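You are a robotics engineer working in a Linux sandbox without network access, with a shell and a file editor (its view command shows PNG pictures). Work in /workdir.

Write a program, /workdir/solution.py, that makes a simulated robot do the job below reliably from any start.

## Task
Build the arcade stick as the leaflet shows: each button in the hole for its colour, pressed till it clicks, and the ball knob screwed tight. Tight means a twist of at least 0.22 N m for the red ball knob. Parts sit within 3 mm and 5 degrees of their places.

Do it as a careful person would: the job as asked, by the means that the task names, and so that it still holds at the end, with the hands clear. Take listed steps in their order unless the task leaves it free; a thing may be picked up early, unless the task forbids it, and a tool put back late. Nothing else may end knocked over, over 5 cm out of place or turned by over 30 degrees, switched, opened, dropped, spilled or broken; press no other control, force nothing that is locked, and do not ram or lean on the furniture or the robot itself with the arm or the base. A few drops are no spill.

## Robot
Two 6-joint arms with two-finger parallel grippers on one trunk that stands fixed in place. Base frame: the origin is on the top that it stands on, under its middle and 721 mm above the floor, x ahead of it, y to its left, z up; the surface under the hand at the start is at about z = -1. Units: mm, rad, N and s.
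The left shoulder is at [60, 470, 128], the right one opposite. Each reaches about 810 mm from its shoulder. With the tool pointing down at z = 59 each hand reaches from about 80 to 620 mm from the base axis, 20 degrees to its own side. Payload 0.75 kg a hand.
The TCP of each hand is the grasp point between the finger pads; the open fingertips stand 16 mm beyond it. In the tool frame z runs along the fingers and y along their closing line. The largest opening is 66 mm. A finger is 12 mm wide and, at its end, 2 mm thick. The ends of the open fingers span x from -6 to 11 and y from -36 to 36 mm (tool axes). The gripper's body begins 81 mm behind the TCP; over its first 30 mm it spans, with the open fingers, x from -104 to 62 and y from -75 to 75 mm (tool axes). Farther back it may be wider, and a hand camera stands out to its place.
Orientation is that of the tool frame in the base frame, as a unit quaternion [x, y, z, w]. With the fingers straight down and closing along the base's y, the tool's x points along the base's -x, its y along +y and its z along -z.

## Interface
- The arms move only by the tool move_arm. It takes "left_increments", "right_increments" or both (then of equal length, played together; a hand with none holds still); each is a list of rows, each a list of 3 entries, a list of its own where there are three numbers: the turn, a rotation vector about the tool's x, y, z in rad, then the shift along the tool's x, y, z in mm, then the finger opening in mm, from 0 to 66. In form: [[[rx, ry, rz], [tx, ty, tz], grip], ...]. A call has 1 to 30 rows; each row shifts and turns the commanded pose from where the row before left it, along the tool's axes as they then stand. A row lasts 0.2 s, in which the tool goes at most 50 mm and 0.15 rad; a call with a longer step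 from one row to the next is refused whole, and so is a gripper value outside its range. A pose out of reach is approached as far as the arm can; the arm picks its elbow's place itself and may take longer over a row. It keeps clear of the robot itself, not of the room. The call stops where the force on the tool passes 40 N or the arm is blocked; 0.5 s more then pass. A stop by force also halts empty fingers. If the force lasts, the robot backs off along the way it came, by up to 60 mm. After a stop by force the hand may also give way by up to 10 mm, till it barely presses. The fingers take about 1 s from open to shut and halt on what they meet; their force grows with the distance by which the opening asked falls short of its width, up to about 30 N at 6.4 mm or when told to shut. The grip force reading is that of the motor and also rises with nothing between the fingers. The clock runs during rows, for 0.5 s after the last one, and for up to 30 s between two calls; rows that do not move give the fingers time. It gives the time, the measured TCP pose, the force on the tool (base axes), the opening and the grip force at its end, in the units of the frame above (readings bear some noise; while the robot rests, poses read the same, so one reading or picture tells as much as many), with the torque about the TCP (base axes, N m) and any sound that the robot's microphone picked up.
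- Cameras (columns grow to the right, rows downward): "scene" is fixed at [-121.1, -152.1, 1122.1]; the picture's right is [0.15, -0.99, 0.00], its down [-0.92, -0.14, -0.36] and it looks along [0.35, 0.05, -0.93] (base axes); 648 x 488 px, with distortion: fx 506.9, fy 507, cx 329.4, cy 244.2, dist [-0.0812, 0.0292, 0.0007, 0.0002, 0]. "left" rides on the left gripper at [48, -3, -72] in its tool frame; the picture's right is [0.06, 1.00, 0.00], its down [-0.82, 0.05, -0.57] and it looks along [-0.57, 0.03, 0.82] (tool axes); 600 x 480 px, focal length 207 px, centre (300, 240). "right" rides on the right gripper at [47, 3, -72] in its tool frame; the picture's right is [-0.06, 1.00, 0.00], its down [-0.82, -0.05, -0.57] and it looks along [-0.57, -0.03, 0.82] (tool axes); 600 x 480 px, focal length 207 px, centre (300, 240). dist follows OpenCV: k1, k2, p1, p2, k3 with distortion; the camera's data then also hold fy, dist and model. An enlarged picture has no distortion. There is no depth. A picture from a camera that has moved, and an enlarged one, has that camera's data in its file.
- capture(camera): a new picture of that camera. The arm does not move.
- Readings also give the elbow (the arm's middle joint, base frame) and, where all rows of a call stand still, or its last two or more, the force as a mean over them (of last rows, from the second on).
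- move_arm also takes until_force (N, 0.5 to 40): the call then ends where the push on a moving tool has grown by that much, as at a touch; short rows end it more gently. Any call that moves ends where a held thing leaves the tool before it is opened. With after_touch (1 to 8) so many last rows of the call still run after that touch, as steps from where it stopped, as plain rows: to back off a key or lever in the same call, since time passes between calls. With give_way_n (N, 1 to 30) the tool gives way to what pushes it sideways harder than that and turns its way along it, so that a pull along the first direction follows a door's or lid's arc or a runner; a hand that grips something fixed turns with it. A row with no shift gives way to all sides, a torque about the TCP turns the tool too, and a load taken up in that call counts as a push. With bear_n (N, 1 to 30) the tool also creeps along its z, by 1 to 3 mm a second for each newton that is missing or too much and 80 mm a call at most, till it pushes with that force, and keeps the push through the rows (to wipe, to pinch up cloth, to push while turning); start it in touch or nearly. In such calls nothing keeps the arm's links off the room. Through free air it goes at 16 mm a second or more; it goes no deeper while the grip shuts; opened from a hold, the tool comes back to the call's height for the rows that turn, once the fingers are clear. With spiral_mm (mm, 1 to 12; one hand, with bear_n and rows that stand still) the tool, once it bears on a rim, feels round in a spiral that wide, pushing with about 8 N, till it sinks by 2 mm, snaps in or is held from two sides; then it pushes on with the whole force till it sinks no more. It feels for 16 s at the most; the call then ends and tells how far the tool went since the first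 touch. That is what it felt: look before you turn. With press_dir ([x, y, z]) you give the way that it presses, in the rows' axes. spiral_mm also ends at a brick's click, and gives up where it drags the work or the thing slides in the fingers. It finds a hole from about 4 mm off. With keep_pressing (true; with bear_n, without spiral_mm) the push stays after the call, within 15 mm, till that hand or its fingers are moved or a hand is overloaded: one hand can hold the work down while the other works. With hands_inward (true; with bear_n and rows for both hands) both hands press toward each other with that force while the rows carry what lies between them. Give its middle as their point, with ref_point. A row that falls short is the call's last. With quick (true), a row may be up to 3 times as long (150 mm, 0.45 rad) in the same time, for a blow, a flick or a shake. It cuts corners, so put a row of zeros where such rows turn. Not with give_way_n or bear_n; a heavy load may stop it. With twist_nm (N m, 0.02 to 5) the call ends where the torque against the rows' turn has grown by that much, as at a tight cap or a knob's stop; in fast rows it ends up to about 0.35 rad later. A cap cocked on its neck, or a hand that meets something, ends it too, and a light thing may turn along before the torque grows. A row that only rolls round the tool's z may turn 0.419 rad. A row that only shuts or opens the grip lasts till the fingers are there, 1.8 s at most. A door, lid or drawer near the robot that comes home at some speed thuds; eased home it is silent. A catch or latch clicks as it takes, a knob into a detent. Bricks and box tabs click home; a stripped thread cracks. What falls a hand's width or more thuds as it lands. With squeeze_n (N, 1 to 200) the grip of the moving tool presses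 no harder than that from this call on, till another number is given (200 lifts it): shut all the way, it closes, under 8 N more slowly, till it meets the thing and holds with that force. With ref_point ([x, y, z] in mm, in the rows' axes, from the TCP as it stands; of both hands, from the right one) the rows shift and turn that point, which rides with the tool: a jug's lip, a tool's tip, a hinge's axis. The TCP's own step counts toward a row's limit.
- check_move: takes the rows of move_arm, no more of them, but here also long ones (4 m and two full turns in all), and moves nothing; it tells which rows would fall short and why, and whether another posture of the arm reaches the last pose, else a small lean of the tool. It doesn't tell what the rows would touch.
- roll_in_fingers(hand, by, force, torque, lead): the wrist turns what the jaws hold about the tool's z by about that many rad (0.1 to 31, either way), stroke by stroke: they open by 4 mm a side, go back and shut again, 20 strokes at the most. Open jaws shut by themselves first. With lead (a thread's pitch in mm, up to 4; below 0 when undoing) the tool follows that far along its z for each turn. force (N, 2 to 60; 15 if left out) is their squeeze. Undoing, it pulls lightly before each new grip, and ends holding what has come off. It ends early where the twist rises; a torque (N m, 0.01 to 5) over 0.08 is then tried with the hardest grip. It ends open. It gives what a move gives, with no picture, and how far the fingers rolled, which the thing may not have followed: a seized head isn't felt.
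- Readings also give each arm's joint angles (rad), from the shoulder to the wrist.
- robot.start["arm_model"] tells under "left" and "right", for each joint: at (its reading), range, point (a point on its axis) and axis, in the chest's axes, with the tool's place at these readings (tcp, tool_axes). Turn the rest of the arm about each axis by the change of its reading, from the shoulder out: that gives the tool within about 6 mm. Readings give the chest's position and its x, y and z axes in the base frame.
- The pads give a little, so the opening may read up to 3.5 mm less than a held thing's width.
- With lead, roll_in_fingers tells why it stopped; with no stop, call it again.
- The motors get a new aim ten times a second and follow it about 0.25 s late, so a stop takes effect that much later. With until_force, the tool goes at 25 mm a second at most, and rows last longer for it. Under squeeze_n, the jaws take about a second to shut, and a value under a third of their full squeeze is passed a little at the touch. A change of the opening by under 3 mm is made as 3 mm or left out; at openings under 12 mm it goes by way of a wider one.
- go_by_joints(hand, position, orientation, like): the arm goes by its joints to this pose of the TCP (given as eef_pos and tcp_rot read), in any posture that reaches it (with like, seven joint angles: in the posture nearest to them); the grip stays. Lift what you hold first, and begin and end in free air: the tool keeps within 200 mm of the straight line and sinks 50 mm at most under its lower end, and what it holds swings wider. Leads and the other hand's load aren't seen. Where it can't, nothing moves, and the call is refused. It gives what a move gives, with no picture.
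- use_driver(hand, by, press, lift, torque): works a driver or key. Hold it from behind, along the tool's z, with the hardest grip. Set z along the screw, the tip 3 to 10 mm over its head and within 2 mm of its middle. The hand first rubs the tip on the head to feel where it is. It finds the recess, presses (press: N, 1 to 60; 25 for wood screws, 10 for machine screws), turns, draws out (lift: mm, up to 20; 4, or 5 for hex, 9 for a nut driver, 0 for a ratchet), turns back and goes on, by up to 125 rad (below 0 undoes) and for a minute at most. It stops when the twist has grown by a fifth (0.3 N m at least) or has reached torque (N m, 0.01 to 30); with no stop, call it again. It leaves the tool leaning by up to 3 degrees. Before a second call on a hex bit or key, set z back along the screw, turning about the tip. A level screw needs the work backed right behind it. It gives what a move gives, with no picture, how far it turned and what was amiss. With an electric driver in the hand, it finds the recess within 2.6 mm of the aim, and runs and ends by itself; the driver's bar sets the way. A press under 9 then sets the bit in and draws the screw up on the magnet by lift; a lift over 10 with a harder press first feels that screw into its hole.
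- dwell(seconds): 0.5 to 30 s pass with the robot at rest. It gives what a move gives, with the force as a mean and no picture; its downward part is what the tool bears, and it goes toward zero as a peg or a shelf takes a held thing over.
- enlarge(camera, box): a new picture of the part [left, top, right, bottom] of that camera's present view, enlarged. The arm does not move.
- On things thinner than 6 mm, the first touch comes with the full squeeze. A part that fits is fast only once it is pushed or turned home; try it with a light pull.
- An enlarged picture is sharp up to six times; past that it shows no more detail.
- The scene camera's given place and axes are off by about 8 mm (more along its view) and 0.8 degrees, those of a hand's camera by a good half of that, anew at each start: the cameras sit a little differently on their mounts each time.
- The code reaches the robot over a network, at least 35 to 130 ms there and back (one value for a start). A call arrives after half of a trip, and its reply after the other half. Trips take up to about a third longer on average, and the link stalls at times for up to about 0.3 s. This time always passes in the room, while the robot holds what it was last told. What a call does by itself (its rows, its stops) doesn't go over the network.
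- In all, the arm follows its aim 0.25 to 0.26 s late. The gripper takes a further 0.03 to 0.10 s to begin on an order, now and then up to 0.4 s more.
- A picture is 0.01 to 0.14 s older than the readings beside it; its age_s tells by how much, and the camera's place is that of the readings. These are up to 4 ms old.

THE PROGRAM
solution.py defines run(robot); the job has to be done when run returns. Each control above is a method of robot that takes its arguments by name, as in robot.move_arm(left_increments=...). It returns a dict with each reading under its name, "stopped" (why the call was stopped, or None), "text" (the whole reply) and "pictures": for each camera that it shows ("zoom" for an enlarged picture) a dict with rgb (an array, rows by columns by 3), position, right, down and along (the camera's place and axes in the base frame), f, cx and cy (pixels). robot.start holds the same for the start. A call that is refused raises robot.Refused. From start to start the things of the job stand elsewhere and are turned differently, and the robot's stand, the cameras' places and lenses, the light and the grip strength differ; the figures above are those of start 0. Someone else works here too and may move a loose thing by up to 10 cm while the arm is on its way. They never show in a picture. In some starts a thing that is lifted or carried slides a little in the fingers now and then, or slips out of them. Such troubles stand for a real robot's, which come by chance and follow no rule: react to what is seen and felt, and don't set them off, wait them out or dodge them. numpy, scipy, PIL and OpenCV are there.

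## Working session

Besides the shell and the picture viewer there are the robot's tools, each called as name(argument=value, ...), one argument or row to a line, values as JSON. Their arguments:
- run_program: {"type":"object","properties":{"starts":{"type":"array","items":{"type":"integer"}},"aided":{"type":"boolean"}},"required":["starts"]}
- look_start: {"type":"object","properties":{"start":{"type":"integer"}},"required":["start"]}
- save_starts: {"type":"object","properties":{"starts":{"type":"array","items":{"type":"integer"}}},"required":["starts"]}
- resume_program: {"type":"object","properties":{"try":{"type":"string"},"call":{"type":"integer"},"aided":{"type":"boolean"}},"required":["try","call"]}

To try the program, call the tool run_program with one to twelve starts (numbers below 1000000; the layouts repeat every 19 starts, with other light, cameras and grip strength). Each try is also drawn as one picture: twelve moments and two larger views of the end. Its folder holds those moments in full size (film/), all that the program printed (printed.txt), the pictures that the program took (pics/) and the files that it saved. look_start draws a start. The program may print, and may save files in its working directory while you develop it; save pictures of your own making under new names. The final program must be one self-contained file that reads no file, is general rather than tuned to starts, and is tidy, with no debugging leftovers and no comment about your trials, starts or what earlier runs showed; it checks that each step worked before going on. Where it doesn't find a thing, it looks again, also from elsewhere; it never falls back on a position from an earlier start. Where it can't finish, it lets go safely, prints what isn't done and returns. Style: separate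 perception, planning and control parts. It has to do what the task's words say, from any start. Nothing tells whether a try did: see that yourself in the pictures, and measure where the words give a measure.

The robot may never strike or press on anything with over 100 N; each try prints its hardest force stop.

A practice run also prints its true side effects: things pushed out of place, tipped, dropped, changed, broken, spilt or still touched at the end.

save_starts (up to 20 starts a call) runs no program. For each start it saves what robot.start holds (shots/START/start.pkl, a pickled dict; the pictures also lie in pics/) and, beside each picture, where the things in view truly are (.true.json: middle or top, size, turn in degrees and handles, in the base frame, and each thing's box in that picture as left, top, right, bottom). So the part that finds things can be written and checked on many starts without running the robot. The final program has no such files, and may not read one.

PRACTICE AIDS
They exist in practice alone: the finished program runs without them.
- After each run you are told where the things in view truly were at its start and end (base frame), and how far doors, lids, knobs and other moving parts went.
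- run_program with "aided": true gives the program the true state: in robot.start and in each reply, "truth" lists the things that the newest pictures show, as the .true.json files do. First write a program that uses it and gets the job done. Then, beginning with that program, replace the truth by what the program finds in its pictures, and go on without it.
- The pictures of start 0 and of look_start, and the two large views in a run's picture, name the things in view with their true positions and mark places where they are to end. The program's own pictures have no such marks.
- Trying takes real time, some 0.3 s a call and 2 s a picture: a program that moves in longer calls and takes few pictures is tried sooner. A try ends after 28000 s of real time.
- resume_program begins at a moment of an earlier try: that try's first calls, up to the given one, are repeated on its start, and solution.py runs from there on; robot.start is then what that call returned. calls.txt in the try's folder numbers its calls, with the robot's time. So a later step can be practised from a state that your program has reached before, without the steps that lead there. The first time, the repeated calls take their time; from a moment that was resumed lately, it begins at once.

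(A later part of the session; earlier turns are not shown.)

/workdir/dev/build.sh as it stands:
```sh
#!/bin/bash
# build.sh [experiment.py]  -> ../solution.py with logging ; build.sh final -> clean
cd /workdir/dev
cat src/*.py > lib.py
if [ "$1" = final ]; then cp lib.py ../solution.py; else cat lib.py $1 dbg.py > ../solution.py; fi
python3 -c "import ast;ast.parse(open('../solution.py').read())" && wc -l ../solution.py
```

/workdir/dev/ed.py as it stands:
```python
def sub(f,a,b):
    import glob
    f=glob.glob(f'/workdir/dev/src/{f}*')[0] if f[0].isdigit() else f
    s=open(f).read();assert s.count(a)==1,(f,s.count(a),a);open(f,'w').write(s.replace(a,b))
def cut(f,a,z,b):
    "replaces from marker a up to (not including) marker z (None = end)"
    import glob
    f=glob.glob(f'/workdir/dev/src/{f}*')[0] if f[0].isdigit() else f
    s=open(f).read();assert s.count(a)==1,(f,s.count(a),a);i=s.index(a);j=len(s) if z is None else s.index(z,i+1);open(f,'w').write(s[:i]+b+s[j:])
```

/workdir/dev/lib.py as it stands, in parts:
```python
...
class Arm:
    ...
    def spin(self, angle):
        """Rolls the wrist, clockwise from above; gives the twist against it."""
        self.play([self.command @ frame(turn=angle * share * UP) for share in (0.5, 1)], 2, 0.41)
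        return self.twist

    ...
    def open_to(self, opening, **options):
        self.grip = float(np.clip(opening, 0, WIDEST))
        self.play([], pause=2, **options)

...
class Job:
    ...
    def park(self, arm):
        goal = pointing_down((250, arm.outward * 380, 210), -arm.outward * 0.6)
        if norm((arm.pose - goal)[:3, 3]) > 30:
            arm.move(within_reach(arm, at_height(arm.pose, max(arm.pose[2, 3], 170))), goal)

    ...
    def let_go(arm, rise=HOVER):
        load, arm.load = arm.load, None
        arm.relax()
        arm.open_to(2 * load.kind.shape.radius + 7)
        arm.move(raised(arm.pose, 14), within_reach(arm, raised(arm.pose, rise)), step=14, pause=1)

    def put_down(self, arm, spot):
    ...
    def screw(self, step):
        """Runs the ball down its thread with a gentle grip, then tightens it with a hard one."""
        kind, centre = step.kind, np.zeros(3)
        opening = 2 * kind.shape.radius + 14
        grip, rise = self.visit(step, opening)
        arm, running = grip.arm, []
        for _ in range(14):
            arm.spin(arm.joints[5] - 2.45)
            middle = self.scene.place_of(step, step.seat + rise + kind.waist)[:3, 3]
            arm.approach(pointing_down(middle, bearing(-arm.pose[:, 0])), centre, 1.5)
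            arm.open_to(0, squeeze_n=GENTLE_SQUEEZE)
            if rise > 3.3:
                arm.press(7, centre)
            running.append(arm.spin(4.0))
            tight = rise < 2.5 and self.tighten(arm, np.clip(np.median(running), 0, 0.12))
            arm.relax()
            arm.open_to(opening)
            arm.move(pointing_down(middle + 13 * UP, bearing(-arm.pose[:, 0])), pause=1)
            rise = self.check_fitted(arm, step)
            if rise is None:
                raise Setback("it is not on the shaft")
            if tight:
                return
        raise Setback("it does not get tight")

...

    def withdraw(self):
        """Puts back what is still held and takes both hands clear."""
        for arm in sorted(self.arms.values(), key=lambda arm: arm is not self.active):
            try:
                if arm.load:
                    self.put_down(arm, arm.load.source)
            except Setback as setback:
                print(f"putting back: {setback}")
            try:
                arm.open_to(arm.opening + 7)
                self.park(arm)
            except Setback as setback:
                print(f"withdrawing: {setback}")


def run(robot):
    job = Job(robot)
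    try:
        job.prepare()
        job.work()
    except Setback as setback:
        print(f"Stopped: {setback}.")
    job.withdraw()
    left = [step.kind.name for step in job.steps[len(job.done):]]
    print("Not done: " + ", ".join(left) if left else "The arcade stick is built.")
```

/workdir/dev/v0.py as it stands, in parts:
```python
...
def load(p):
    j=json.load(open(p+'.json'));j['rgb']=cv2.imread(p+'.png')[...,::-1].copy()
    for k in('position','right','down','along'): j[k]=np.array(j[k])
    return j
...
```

```bash
cd /workdir/dev && cat src/20_percept.py
```

```text
# ======================================================================================
# Perception
# ======================================================================================

FREE = (30, 30, 30, 0.3, 0.3, 0.3)


def camera_pose(picture):
    axes = np.c_[picture["right"], picture["down"], picture["along"]]
    return frame(picture["position"], Rotation.from_matrix(axes).as_matrix())


class View:
    """A hand camera's picture in linear light, with what the arm read when it was taken."""

    def __init__(self, picture, pose, joints, opening, balance):
        self.light = ((picture["rgb"] / 255.0) ** 2.2 * balance).astype(np.float32)
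        self.focal = picture["f"]
        self.centre = np.array([picture["cx"], picture["cy"]]) - 0.5
        self.pose, self.joints, self.opening = pose, joints, opening
        self.clear = np.zeros(self.light.shape[:2], np.uint8)
        self.clear[3:-3, 3:-3] = 1

    def pixels(self, points):
        local = carry(inverse(self.pose), points)
        return self.centre + self.focal * local[..., :2] / np.maximum(local[..., 2:], 1.0)

    def on_level(self, pixels, height):
        """Where the rays through these pixels meet a level plane."""
        rays = np.c_[(pixels - self.centre) / self.focal, np.ones(len(pixels))]
        rays = rays @ self.pose[:3, :3].T
        return self.pose[:3, 3] + rays * (height - self.pose[2, 3]) / rays[:, 2:]

    def hide(self, points, convex=True):
        """Marks what lies behind the outline of these points as not seen."""
        outline = np.clip(self.pixels(points), -5000, 5000).round().astype(np.int32)
        outline = cv2.convexHull(outline) if convex else outline
        self.clear = self.clear.copy()
        cv2.fillPoly(self.clear, [outline], 0)
        cv2.polylines(self.clear, [outline], True, 0, 3 + int(self.focal / 100))


def sample(image, pixels):
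    """Reads an image at a two-dimensional array of pixels."""
    pixels = np.clip(pixels, -5000, 5000).astype(np.float32)
    return cv2.remap(image, pixels, None, cv2.INTER_LINEAR, borderMode=cv2.BORDER_REPLICATE)


@dataclass
class Fit:
    """A pose from matching a shape's outline, with how many of its points showed and fitted."""

    pose: np.ndarray
    shown: int
    matched: int
    information: np.ndarray

    @property
    def support(self):
        return self.matched / max(self.shown, 1)


def find_edges(view, shape, pose, reach):
    """Looks across each outline point for its edge in the picture, up to reach mm away.

    Gives the points (shape's frame), the planes through the camera in which their edges lie,
    the size of a pixel at them, and the number of points in sight.
    """
    to_camera = inverse(view.pose) @ pose
    eye = inverse(to_camera)[:3, 3]
    edges = shape.edges(eye, view)
    depth = carry(to_camera, edges.points)[:, 2]
    pixels = view.pixels(carry(pose, edges.points))
    shown = (depth > 15) & (sample(view.clear, pixels[None])[0] > 0)
    if not shown.any():
        return np.empty((0, 3)), np.empty((0, 4)), np.empty(0), 0
    edges, pixels, grain = edges.only(shown), pixels[shown], depth[shown] / view.focal

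    normals = np.cross(edges.tangents, edges.points - eye)
    normals *= np.sign((normals * edges.outward).sum(1, keepdims=True))
    across = unit((normals @ to_camera[:3, :3].T)[:, :2])
    along = across[:, ::-1] * (1, -1)
    span = np.maximum(reach / grain, 1.5)[:, None]
    width = int(min(span.max(), 80) + 3)
    steps = np.arange(-width, width + 0.1, 0.5)
    probes = pixels[:, None] + steps[:, None] * across[:, None]
    colours = sum(sample(view.light, probes + k * along[:, None]) for k in (-1, 0, 1)) / 3
    # A wide search on a coloured part goes by hue, so as not to end on an edge of its shading.
    by_hue = (edges.tint.max(1) > 0) & (edges.tint.sum(1) < 0) & (span[:, 0] > 7)
    colours[by_hue] /= colours[by_hue].mean(-1, keepdims=True) + 0.1
    likeness = (colours * edges.tint[:, None]).sum(-1)
    fall = cv2.filter2D(likeness, -1, np.array([[0.5, 1, 1, 0, -1, -1, -0.5]]) / 2.5)
    contrast = fall / (cv2.blur(colours.mean(-1), (7, 1)) + 0.04)

    peaks = (fall >= np.roll(fall, 1, 1)) & (fall > np.roll(fall, -1, 1)) & (contrast > 0.12)
    peaks &= (abs(steps) <= np.minimum(span, width - 1)) & (sample(view.clear, probes) > 0)
    merit = peaks * np.sqrt(abs(fall * contrast)) * np.exp(-0.5 * (steps / span) ** 2)
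    rows = np.flatnonzero(merit.any(1))
    best = merit[rows].argmax(1)
    before, top, after = (fall[rows, best + k] for k in (-1, 0, 1))
    shift = steps[best] + 0.25 * (before - after) / (before - 2 * top + after)

    found = (pixels[rows] + shift[:, None] * across[rows] - view.centre) / view.focal
    planes = unit(np.c_[across[rows], -(across[rows] * found).sum(1)]) @ view.pose[:3, :3].T
    return edges.points[rows], np.c_[planes, -planes @ view.pose[:3, 3]], grain[rows], shown.sum()


def fit_outline(views, shape, guess, doubt, reaches=(4, 2, 1), pivot=(0, 0, 0)):
    """Moves a shape onto its edges in the views.

    doubt gives the guess's uncertainty along and about the shape's own axes, at the pivot.
    """
    origin, back = guess @ frame(pivot), frame(-np.array(pivot, float))
    prior = np.diag(1 / np.maximum(doubt, 1e-6) ** 2)
    pose, information, shown, matched = origin, prior, 0, 0
    for reach in reaches:
        found = [find_edges(view, shape, pose @ back, reach) for view in views]
        points, planes, grain = (np.concatenate([f[k] for f in found]) for k in range(3))
        shown, points = sum(f[3] for f in found), carry(back, points)
        noise = np.hypot(0.3 * grain, 0.1)
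        for slack in (reach / 2, reach / 4, reach / 8, reach / 8):
            normals = planes[:, :3] @ pose[:3, :3]
            gaps = (carry(pose, points) * planes[:, :3]).sum(1) + planes[:, 3]
            weights = 1 / (3 * noise) ** 2 / (1 + gaps ** 2 / (noise ** 2 + slack ** 2)) ** 1.5
            jacobian = np.c_[normals, np.cross(points, normals)]
            information = (jacobian.T * weights) @ jacobian + prior
            step = -np.linalg.solve(information, jacobian.T @ (weights * gaps)
                                    + prior @ six(inverse(origin) @ pose))
            pose = pose @ frame(step[:3], step[3:])
            matched = int((abs(gaps) < 2.5 * noise).sum())
    return Fit(pose @ back, shown, matched, information)


def top_view(view, height, step, slant=0.8):
    """The picture laid flat on a level plane: each cell's place, colour and visibility."""
    xs, ys = np.meshgrid(np.arange(20, 620, step), np.arange(-560, 560, step))
    places = np.dstack([xs, ys, np.full(xs.shape, height)])
    pixels = view.pixels(places)
    steep = unit(view.pose[:3, 3] - places)[..., 2] > np.cos(slant)
    return places, sample(view.light, pixels), (sample(view.clear, pixels) > 0) & steep


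def spots(mask, places, least, most):
    """Middles of the compact patches whose area in square mm lies between two bounds."""
    step = places[0, 1, 0] - places[0, 0, 0]
    _, _, stats, middles = cv2.connectedComponentsWithStats(mask.astype(np.uint8))
    area = stats[:, 4] * step ** 2
    good = (area > least) & (area < most) & (stats[:, 4] > 0.3 * stats[:, 2:4].max(1) ** 2)
    return (middles[good] * step + places[0, 0, :2]) @ (1, 1j)


def case_guesses(view, height, scale, leeway):
    """Matches dark spots to the holes and bright ones to the arrows round the shaft.

    Gives, best first, the matched places on the case and where they lie on the plane.
    """
    places, colours, seen = top_view(view, height, 1.5, 1.05)
    bright, pale = colours.max(-1), colours.min(-1)
    around = cv2.morphologyEx(bright, cv2.MORPH_CLOSE, np.ones((29, 29)))
    beneath = cv2.morphologyEx(pale, cv2.MORPH_OPEN, np.ones((11, 11)))
    found = [spots(seen & (bright < 0.15 * around), places, 140, 1100),
             spots(seen & (pale > 1.6 * beneath + 0.02), places, 15, 130)]
    drawn = [np.array([place for place, _ in HOLES]) @ (scale, scale * 1j),
             np.mean(ARROWS, 1)[:, :2] @ (scale, scale * 1j)]
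    pairs = [[(4, 6), (8, 10), (5, 7), (9, 11), (4, 9), (6, 11), (0, 5), (3, 6)],
             [(k, (k + 3) % 8) for k in range(8)]]
    maps = [(p, (q - p) / (model[j] - model[i]), model[i])
            for marks, model, chosen in zip(found, drawn, pairs) for i, j in chosen
            for p, q in itertools.permutations(marks, 2)
            if abs(abs(q - p) / abs(model[j] - model[i]) - 1) < leeway]
    model, marks = np.concatenate(drawn), np.concatenate(found)
    unlike = np.not_equal.outer(np.arange(len(model)) < len(HOLES),
                                np.arange(len(marks)) < len(found[0]))
    guesses = {}
    for origin, turn, anchor in maps:
        misses = abs((origin + turn * (model - anchor))[:, None] - marks) + 100 * unlike
        allowed = 3 + leeway / 4 * abs(model - anchor)
        hit = misses.min(1) < allowed
        if hit.sum() >= 5:
            nearest = misses.argmin(1)[hit]
            merit = (1 - 0.5 * misses.min(1) / allowed)[hit].sum()
            guesses[hit.tobytes(), nearest.tobytes()] = (merit, model[hit], marks[nearest])
    return [guess[1:] for guess in sorted(guesses.values(), key=lambda guess: -guess[0])]


def find_case_freely(view):
    """The nominal case in a view whose own pose is only roughly known, or None."""
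    fits = []
    for model, marks in case_guesses(view, CASE_HEIGHT - 5, 1.0, 0.28)[:3]:
        pixels = view.pixels(np.c_[marks.real, marks.imag, np.full(len(marks), CASE_HEIGHT - 5)])
        _, turn, shift = cv2.solvePnP(np.c_[model.real, model.imag, np.zeros(len(model))],
                                      (pixels - view.centre) / view.focal, np.eye(3), None,
                                      flags=cv2.SOLVEPNP_SQPNP)
        guess = view.pose @ frame(shift.ravel(), turn.ravel())
        fits.append(fit_outline([view], CaseShape(1.0), guess, FREE, (8, 8, 4, 2, 1)))
    fits = [fit for fit in fits if fit.matched > 150 and fit.support > 0.6 and tilt(fit.pose) < 0.3]
    return max(fits, key=lambda fit: fit.matched, default=None)


def fit_fingers(views, mount):
    """The tool's pose in the camera's frame, from the fingers at several openings."""
    for view in views:
        view.pose = np.eye(4)
    doubt = (6, 6, 8, 0.02, 0.02, 0.02)
    guesses = [inverse(frame((x, y, 0)) @ mount) for x in (-6, 0, 6) for y in (-5, 5)]
    fits = [fit_outline(views, FingerShape, guess, doubt, (6, 4, 2, 1, 0.5), mount[:3, 3])
            for guess in guesses]
    return max(fits, key=lambda fit: fit.matched)


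def plate_balance(view, case):
    """Channel gains that make the plate a neutral grey of brightness 1."""
    us, vs = np.meshgrid(np.linspace(-130, 130, 40), np.linspace(-90, 90, 30))
    pixels = view.pixels(carry(case, np.dstack([us, vs, 0 * us])))
    grey = np.median(sample(view.light, pixels)[sample(view.clear, pixels) > 0], axis=0)
    return 1 / grey


@dataclass
class Calibration:
    offsets: np.ndarray
    mount: np.ndarray
    case: np.ndarray
    scale: float
    misfit: np.ndarray


def calibrate(chain, fingers, sightings):
    """Finds the joints' zero errors, the camera's mount, and the case's place and size.

    sightings holds joint readings, the nominal case's pose in the camera, and a number that
    changes where the case has been moved.
    """
    units = np.array([1, 1, 1, 1e-3, 1e-3, 1e-3])
    stays = sorted({stay for _, _, stay in sightings})
    starts = {stay: chain.pose_at(joints) @ inverse(fingers.pose) @ seen
              for joints, seen, stay in sightings}
    pivot = frame(inverse(fingers.pose)[:3, 3])
    firmness = np.linalg.cholesky(fingers.information).T * units / 2

    def unpack(x):
        change = x[6:12] * units
        mount = inverse(fingers.pose @ pivot @ frame(change[:3], change[3:]) @ inverse(pivot))
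        cases = {stay: frame((*(starts[stay][:2, 3] + own[:2]), CASE_HEIGHT + x[13]),
                             (bearing(starts[stay][:, 0]) + own[2] / 1000) * UP)
                 for stay, own in zip(stays, x[14:].reshape(-1, 3))}
        return x[:6] / 1000, mount, cases, 1 + x[12] / 1000

    def misfits(x):
        offsets, mount, cases, scale = unpack(x)
        rows = []
        for joints, seen, stay in sightings:
            case = chain.pose_at(joints + offsets) @ mount @ frame(seen[:3, 3] * scale, seen[:3, :3])
            rows.append(six(inverse(cases[stay]) @ case) / (0.3, 0.3, 0.4, 2e-3, 2e-3, 1.5e-3))
        return np.array(rows)

    def residuals(x):
        return np.r_[misfits(x).ravel(), x[:6] / (5, 40, 40, 40, 40, 40), firmness @ x[6:12]]

    x = least_squares(residuals, np.zeros(14 + 3 * len(stays))).x
    x = least_squares(residuals, x, loss="soft_l1", f_scale=2).x
    offsets, mount, cases, scale = unpack(x)
    return Calibration(offsets, mount, cases[stays[-1]], scale, abs(misfits(x)).max(1))


@dataclass(eq=False)
class Item:
    """A part as it was last seen."""

    kind: Kind
    pose: np.ndarray
    merit: float = 1.0

    @property
    def middle(self):
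        return carry(self.pose, self.kind.shape.height / 2 * UP)

    def hull(self):
        return carry(self.pose, self.kind.shape.hull())


@dataclass
class Scene:
    """What is known of the bench."""

    case: np.ndarray
    scale: float
    loose: list = field(default_factory=list)
    fitted: list = field(default_factory=list)

    @property
    def table(self):
        return self.case[2, 3] - CASE_HEIGHT * self.scale

    @property
    def board(self):
        return self.table + BOARD_THICKNESS * self.scale

    def place_of(self, step, height):
        return self.case @ frame((*step.place, height))

    def assembled(self):
        return [Item(step.kind, self.place_of(step, step.seat)) for step in self.fitted]

    def over_plate(self, point, margin=0.0):
        return (abs(carry(inverse(self.case), point)[:2]) < np.multiply(PLATE_HALF, self.scale)
                + margin).all()

    def openings(self):
        """Outlines of the plate's holes."""
        return [carry(self.case, ((*place, 0) + radius * spokes(24)) * self.scale)
                for place, radius in HOLES]


def coloured(colour, light):
    return COLOURS[colour][1](*np.moveaxis(light, -1, 0))


def judged(view, kind, fit):
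    """A fit as an item; its merit tells how well outline and colour agree with the picture."""
    item = Item(kind, fit.pose)
    outline = kind.shape.edges(carry(inverse(fit.pose), view.pose[:3, 3]), view).points
    rays = carry(fit.pose, outline) - item.middle
    pixels = view.pixels(item.middle + np.array([0.45, 0.65, 0.85])[:, None, None] * rays)
    inside = coloured(kind.colour, sample(view.light, pixels))[sample(view.clear, pixels) > 0]
    support = fit.matched / max(fit.shown, 0.6 * len(outline), 1)
    item.merit = support * min(1.0, inside.sum() / (0.6 * inside.size + 1))
    return item


def colour_spots(view, kind, height):
    """Pixels at which a patch of this kind's colour and width stands out."""
    step = 2.0
    places, colours, seen = top_view(view, height, step)
    width = kind.shape.radius / step
    mask = (coloured(kind.colour, colours) & seen).astype(np.float32)
    likeness = colours @ kind.shape.tint if kind.colour == "white" else mask
    stands_out = (cv2.GaussianBlur(likeness, None, 0.55 * width)
                  - cv2.GaussianBlur(likeness, None, 1.3 * width))
    peaks = stands_out == cv2.dilate(stands_out, np.ones((int(width) * 2 - 1,) * 2))
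    peaks &= (stands_out > 0.07) & (cv2.GaussianBlur(mask, None, 0.5 * width) > 0.35)
    return view.pixels(places[peaks][np.argsort(-stands_out[peaks])[:12]])


def fit_resting(view, kind, guess, reaches=(8, 4, 2, 1)):
    """Fits a part that rests on something, so that it can only shift and turn about the vertical."""
    upward = abs(guess[2, :3])
    turns = 0.3 * upward * ((1, 1, 1) if kind.role == "rest" else (1, 1, 0))
    doubt = np.r_[15 - 13.5 * upward, turns]
    return judged(view, kind, fit_outline([view], kind.shape, guess, doubt, reaches,
                                          kind.shape.height / 2 * UP))


def bar_guesses(view, kind, floor):
    """Poses of the wrist rest at which it covers the most of its colour."""
    step = 2.0
    places, colours, seen = top_view(view, floor + kind.shape.height * 0.7, step)
    around = cv2.morphologyEx(colours[..., 1], cv2.MORPH_CLOSE, np.ones((25, 25)))
    mask = (coloured(kind.colour, colours) & seen & (colours[..., 1] < 0.6 * around)).astype(np.float32)
    offsets = np.dstack(np.meshgrid(*[np.arange(-40, 41) * step] * 2))
    guesses = []
    for angle in np.linspace(0, np.pi, 30, endpoint=False):
        outside = (abs(offsets @ rotation(angle * UP)[:2, :2]) - kind.shape.size[:2] / 2).max(-1)
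        stencil = (outside < 0) - 0.5 * ((outside > 3) & (outside < 10))
        cover = cv2.filter2D(mask, -1, stencil / (outside < 0).sum())
        place = places.reshape(-1, 3)[cover.argmax()]
        guesses.append((cover.max(), frame((*place[:2], floor), angle * UP)))
    return [pose for cover, pose in sorted(guesses, key=lambda g: -g[0])[:3] if cover > 0.25]


def round_guesses(view, kind, floor, pixel):
    """Poses of a turned part seen at a pixel: those on its foot, and those fallen over."""
    shape = kind.shape

    def resting(turn, height, share=0.5):
        point = view.on_level(pixel[None], floor + height)[0]
        return frame(point, turn) @ frame(-shape.height * share * UP)

    standing = [resting((0, 0, 0), shape.height * share + lift, share)
                for lift in {0, kind.stand} for share in (0.5, 0.9)]
    if kind.role in ("washer", "ball"):
        return standing, []
    return standing, [resting(rotation(angle * UP) @ rotation((0, np.pi / 2, 0)), shape.radius)
                      for angle in np.linspace(0, 2 * np.pi, 8, endpoint=False)]


def find_parts(view, scene, kinds, fallen=False):
    """The loose parts of these kinds that the view shows; fallen ones only if asked for."""
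    bare = view.clear
    for outline in scene.openings() + [item.hull() for item in scene.assembled()]:
        view.hide(outline)
    seeds = {kind: colour_spots(view, kind, scene.board + 20) for kind in kinds
             if kind.role != "rest"}
    view.clear, plate, items = bare, scene.case[2, 3], []
    for kind in kinds:
        if kind.role == "rest":
            items += [fit_resting(view, kind, guess) for floor in (scene.board, scene.table, plate)
                      for guess in bar_guesses(view, kind, floor)
                      if scene.over_plate(guess[:3, 3]) == (floor == plate)]
        for pixel in seeds.get(kind, ()):
            on_plate = scene.over_plate(view.on_level(pixel[None], plate + kind.shape.height / 2)[0])
            guesses = [round_guesses(view, kind, floor, pixel)
                       for floor in ([plate] if on_plate else [scene.board, scene.table])]
            fits = [fit_resting(view, kind, guess) for standing, _ in guesses for guess in standing]
            if fallen and max(fit.merit for fit in fits) < 0.85:
                fits += [fit_resting(view, kind, guess) for guess in guesses[0][1]]
            items += fits
    return distinct(item for item in items if item.merit > 0.6)


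def distinct(items):
    """Of items that would take up the same room, the likeliest."""
    def likelihood(item):
        at_home = (item.pose[1, 3] > 0) == (item.kind.side == "left")
        return item.merit + 0.15 * at_home + 0.1 * (tilt(item.pose) < 0.3)

    kept = []
    for item in sorted(items, key=likelihood, reverse=True):
        if all(norm(item.middle - other.middle)
               > 0.85 * (item.kind.shape.radius + other.kind.shape.radius) for other in kept):
            kept.append(item)
    return kept


def refit_loose(view, scene, item):
    """An item as a near view shows it, standing on whichever floor suits its apparent size."""
    floors = [scene.case[2, 3]] if scene.over_plate(item.middle) else [scene.board, scene.table]
    foot, eye, fits = item.hull()[:, 2].min(), view.pose[:3, 3], []
    for floor, lift in itertools.product(floors, {0, item.kind.stand}):
        shift = (item.middle - eye) * (floor + lift - foot) / (item.middle - eye)[2]
        fits.append(fit_resting(view, item.kind, frame(shift) @ item.pose, (8, 4, 2, 1, 0.6)))
        fits.append(fit_resting(view, item.kind, raised(item.pose, shift[2]), (8, 4, 2, 1, 0.6)))
    return max(fits, key=lambda fit: fit.merit)


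def refit_held(view, kind, tool, hold):
    """A part between the fingers: it can slide along them and swing about their closing line."""
    round_all_over = kind.role == "ball"
    turns = (0, 0, 0) if round_all_over else (0.02, 0.12, 0.02 * (kind.role == "rest"))
    swings = (0,) if round_all_over else (0, 0.3, -0.3)
    waist, best = frame(kind.waist * UP), None
    for reach, slide, swing in [(1.2, 0, 0), *itertools.product((4,), (0, 5, 10), swings)]:
        guess = raised(tool @ hold, -slide) @ waist @ frame(turn=(0, swing, 0)) @ inverse(waist)
        item = judged(view, kind, fit_outline([view], kind.shape, guess, (3, 1, 3, *turns),
                                              (reach, min(reach, 2), 1, 0.6), kind.waist * UP))
        if best is None or item.merit > best.merit + 0.05:
            best = item
        if best.merit > 0.88:
            break
    return best


def refit_fitted(view, scene, step):
    """The part of a step, looked for on its way from the entry to its seat."""
    kind, best = step.kind, None
    turns = (0.02, 0.03, 0.02) if kind.role == "rest" else (0, 0, 0)
    for height in np.arange(step.seat, step.entry, 5.0):
        item = judged(view, kind, fit_outline([view], kind.shape, scene.place_of(step, height),
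                                              (0.7, 0.7, 3, *turns), (3, 1.5, 1, 0.6)))
        if best is None or item.merit > best.merit + 0.15:
            best = item
    return best


def refit_case(view, scene, guess, reaches=(5, 2, 1)):
    """The case as a calibrated camera shows it near a guess, or None."""
    bare, buttons = view.clear, scene.fitted[:len(HOLES)]
    for step in scene.fitted[len(HOLES):]:
        view.hide(Item(step.kind, guess @ frame((*step.place, step.seat))).hull())
    fit = fit_outline([view], CaseShape(scene.scale, buttons), guess,
                      (8, 8, 0.7, 0.003, 0.003, 0.06), reaches)
    view.clear = bare
    doubt = np.sqrt(np.diag(inverse(fit.information)))
    return fit if fit.matched >= 40 and fit.support > 0.55 and doubt[:2].max() < 1 else None


def find_case_again(view, scene):
    """The case anywhere in a calibrated camera's view, or None."""
    height, fits = scene.case[2, 3], []
    for model, marks in case_guesses(view, height, scene.scale, 0.06)[:12]:
        turn, shift = np.linalg.lstsq(np.c_[model, np.ones(len(model))], marks, rcond=None)[0]
        guess = frame((shift.real, shift.imag, height), np.angle(turn) * UP)
        fits.append(refit_case(view, scene, guess, (8, 4, 2, 1)))
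    return max(filter(None, fits), key=lambda fit: fit.matched * fit.support, default=None)
```

```bash
cd /workdir/dev && ls ../runs | tail -30; cat ../runs/022*start6/printed.txt | tail -15; ./lg 022_start6 0 99999 | tail -25; cat ed.py; sed -n 1,80p off.py
```

```text
006_start3
007_start3
008_start12
008_start3
008_start7
009_start3
010_start3
011_start3
011_start7
012_start3
013_start3
014_start18
015_start18
016_start18
017_start18
018_start18
019_start18
020_start20
020_start5
021_start20
022_start10
022_start11
022_start2
022_start4
022_start6
022_start9
023_start4
023_start6
024_start4
024_start6
ball knob: it is not in its place
ball knob: it does not go in
ball knob: it does not go in
ball knob: it is not in the fingers
ball knob: it does not go in
ball knob: it is not in the fingers
ball knob: it does not go in
ball knob: it is not in the fingers
Stopped: gave up on the ball knob.
putting back: it is not in the fingers
Not done: ball knob
calls 818 sim 861.4 real 1075 cpu 46
796 down 6.9 err [0.3,0.3,6.9] F [0,-1,2] foot [0.3,0.3,52.6] 
797 down 6.9 err [-0,0.5,-0.5] F [0,-1,2] foot [-0,0.5,45.2] 
798 down 7.0 err [0,-1.1,4.5] F [-1,-1,11] foot [0,-1.1,42.7] 
799 move l [295,109,105] err [-0.2,-0.2,0.5] F [1,-0,2] foot [-0.2,-0.2,63.7] 
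800 held 800 0.79 waist [-0.4,0.3,-12.7] tilt [0,-0.2] open 25.4
801 case 801 (146,140,[0,0.1,-0.3,0.9,0.5,-2])
802 down 6.8 err [-0.8,0.3,13.6] F [1,-0,3] foot [-0.8,0.3,59.4] 
803 down 6.8 err [0.1,-0.3,6.4] F [0,0,2] foot [0.1,-0.3,52.2] 
804 down 6.4 err [-0.5,0.6,-0.2] F [0,-1,3] foot [-0.5,0.6,45.5] 
805 down 7.3 err [0.3,-1.1,4.8] F [-1,-1,11] foot [0.3,-1.1,43] 
806 move l [296,110,101] err [0.2,0.8,-1] F [0,-1,2] foot [0.2,0.8,62.2] 
807 held 807 0.81 waist [-0.3,0.5,-15.7] tilt [0,-0.2] open 24.5
808 case 808 (142,134,[-0.1,0.2,0.2,0.4,0.7,1.9])
809 down 6.4 err [-0.4,0.5,14.2] F [-0,-1,2] foot [0.5,0.5,59.9] 
810 down 7.1 err [0.4,-0.1,6] F [0,-1,1] foot [1.3,-0.1,51.7] 
811 down 6.0 err [0.3,0.2,0.3] F [0,0,2] foot [1.2,0.2,46] 
812 down 7.8 err [1.1,-0.8,4.9] F [3,0,10] foot [2,-0.8,43.1] 
813 move l [295,109,100] err [-0.9,0.4,0.4] F [0,-0,2] foot [-0.9,0.4,63.6] 
813 SETBACK it is not in the fingers
813 SETBACK gave up on the ball knob
814 move l [428,205,13] err [-0.3,0.7,-0.2] F [1,-1,2]  
814 SETBACK it is not in the fingers
815 open 30.6 31.0 1.5  
816 move l [250,379,211] err [-0.2,-1.5,0.9] F [4,-2,2]  
817 open 46.4 46.5 0.0  
def sub(f,a,b):
    import glob
    f=glob.glob(f'/workdir/dev/src/{f}*')[0] if f[0].isdigit() else f
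    s=open(f).read();assert s.count(a)==1,(f,s.count(a),a);open(f,'w').write(s.replace(a,b))
def cut(f,a,z,b):
    "replaces from marker a up to (not including) marker z (None = end)"
    import glob
    f=glob.glob(f'/workdir/dev/src/{f}*')[0] if f[0].isdigit() else f
    s=open(f).read();assert s.count(a)==1,(f,s.count(a),a);i=s.index(a);j=len(s) if z is None else s.index(z,i+1);open(f,'w').write(s[:i]+b+s[j:])
from lib import *
import lib,pickle,glob,json,plot,sys,os
np.set_printoptions(precision=2,suppress=True,linewidth=200)
class Run:
    def __init__(s,name):
        s.dir=glob.glob(f'/workdir/runs/{name}')[0];s.calls,s.meta,s.notes=pickle.load(open(s.dir+'/log.pkl','rb'))
        fs=sorted(glob.glob(s.dir+'/pics/*.png'),key=lambda f:int(os.path.basename(f).split('_')[0]))
        ids=[i for i,c in enumerate(s.calls) if c[0] in('capture','enlarge')]
        s.files=dict(zip(ids[::-1],fs[::-1]));s.truth=s.calls[0][2].get('truth')
    def view(s,i,fingers=False):
        p=dict(next(iter(s.calls[i][2]['pictures'].values())));p['rgb']=cv2.imread(s.files[i])[...,::-1];m=s.meta[i]
        v=View(p,m['pose'],m['joints'],m['opening'],m['balance']);v.bgr=p['rgb'][...,::-1].copy();v.id=i;v.side=m['side'];v.tool=m['tool']
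        if not fingers:
            for o in finger_outlines(v.opening): v.hide(carry(m['tool'],o),convex=False)
        return v
def draw(v,items=(),crop=None,size=None,label=''):
    im=v.bgr;o=np.zeros(2);k=1
    if crop is not None:
        c=v.pixels(np.array(crop[0],float));h=crop[1]*v.focal/carry(inverse(v.pose),crop[0])[2];k=size/2/h;o=c-h
        im=cv2.warpAffine(im,np.array([[k,0,-o[0]*k],[0,k,-o[1]*k]]),(size,size),flags=cv2.INTER_CUBIC)
    im=im.copy()
    for (shape,pose),col in zip(items,[(255,0,255),(255,255,0),(0,255,0)]*20):
        e=shape.edges(carry(inverse(pose),v.pose[:3,3]),v)
        for p in (v.pixels(carry(pose,e.points))-o)*k:
            if abs(p).max()<5000: cv2.circle(im,tuple((p*16).astype(int).tolist()),10,col,-1,cv2.LINE_AA,4)
    cv2.putText(im,f'{v.id} {label}',(3,14),0,.45,(0,255,255),1,cv2.LINE_AA);return im
class _U(pickle.Unpickler):
    def persistent_load(s,p): return None if p=='robot' else getattr(lib,p)
def job_at(r,n):
    cs=sorted(int(os.path.basename(f)[2:-4]) for f in glob.glob(r.dir+'/ck*.pkl'))
    return _U(open(r.dir+f'/ck{max(c for c in cs if c<=n)}.pkl','rb')).load()
def tile(ims,n=2,k=1):
    ims=[cv2.resize(i,None,fx=k,fy=k,interpolation=cv2.INTER_AREA) for i in ims];ims+=[ims[0]*0]*(-len(ims)%n)
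    cv2.imwrite('/workdir/dev/t.png',np.vstack([np.hstack(ims[i:i+n]) for i in range(0,len(ims),n)]))
```

```bash
cd /workdir/dev && python3 - <<'E'
from ed import *
sub('50','for _ in range(14):\n            arm.spin(arm.joints[5]','for _ in range(22):\n            arm.spin(arm.joints[5]')
cut('50','    def withdraw(self):','def run(robot)','''    def put_back(self, arm):
        if arm.load:
            self.put_down(arm, arm.load.source)

    def stand_clear(self, arm):
        if arm.load:
            self.let_go(arm)
        else:
            arm.open_to(arm.opening + 7)
        self.park(arm)

    def withdraw(self):
        """Puts back what is still held and takes both hands clear."""
        arms = sorted(self.arms.values(), key=lambda arm: arm is not self.active)
        for arm, action in itertools.product(arms, (self.put_back, self.stand_clear)):
            try:
                action(arm)
            except Setback as setback:
                print(f"withdrawing: {setback}")


''')
E
./build.sh
```

```text
1910 ../solution.py
```

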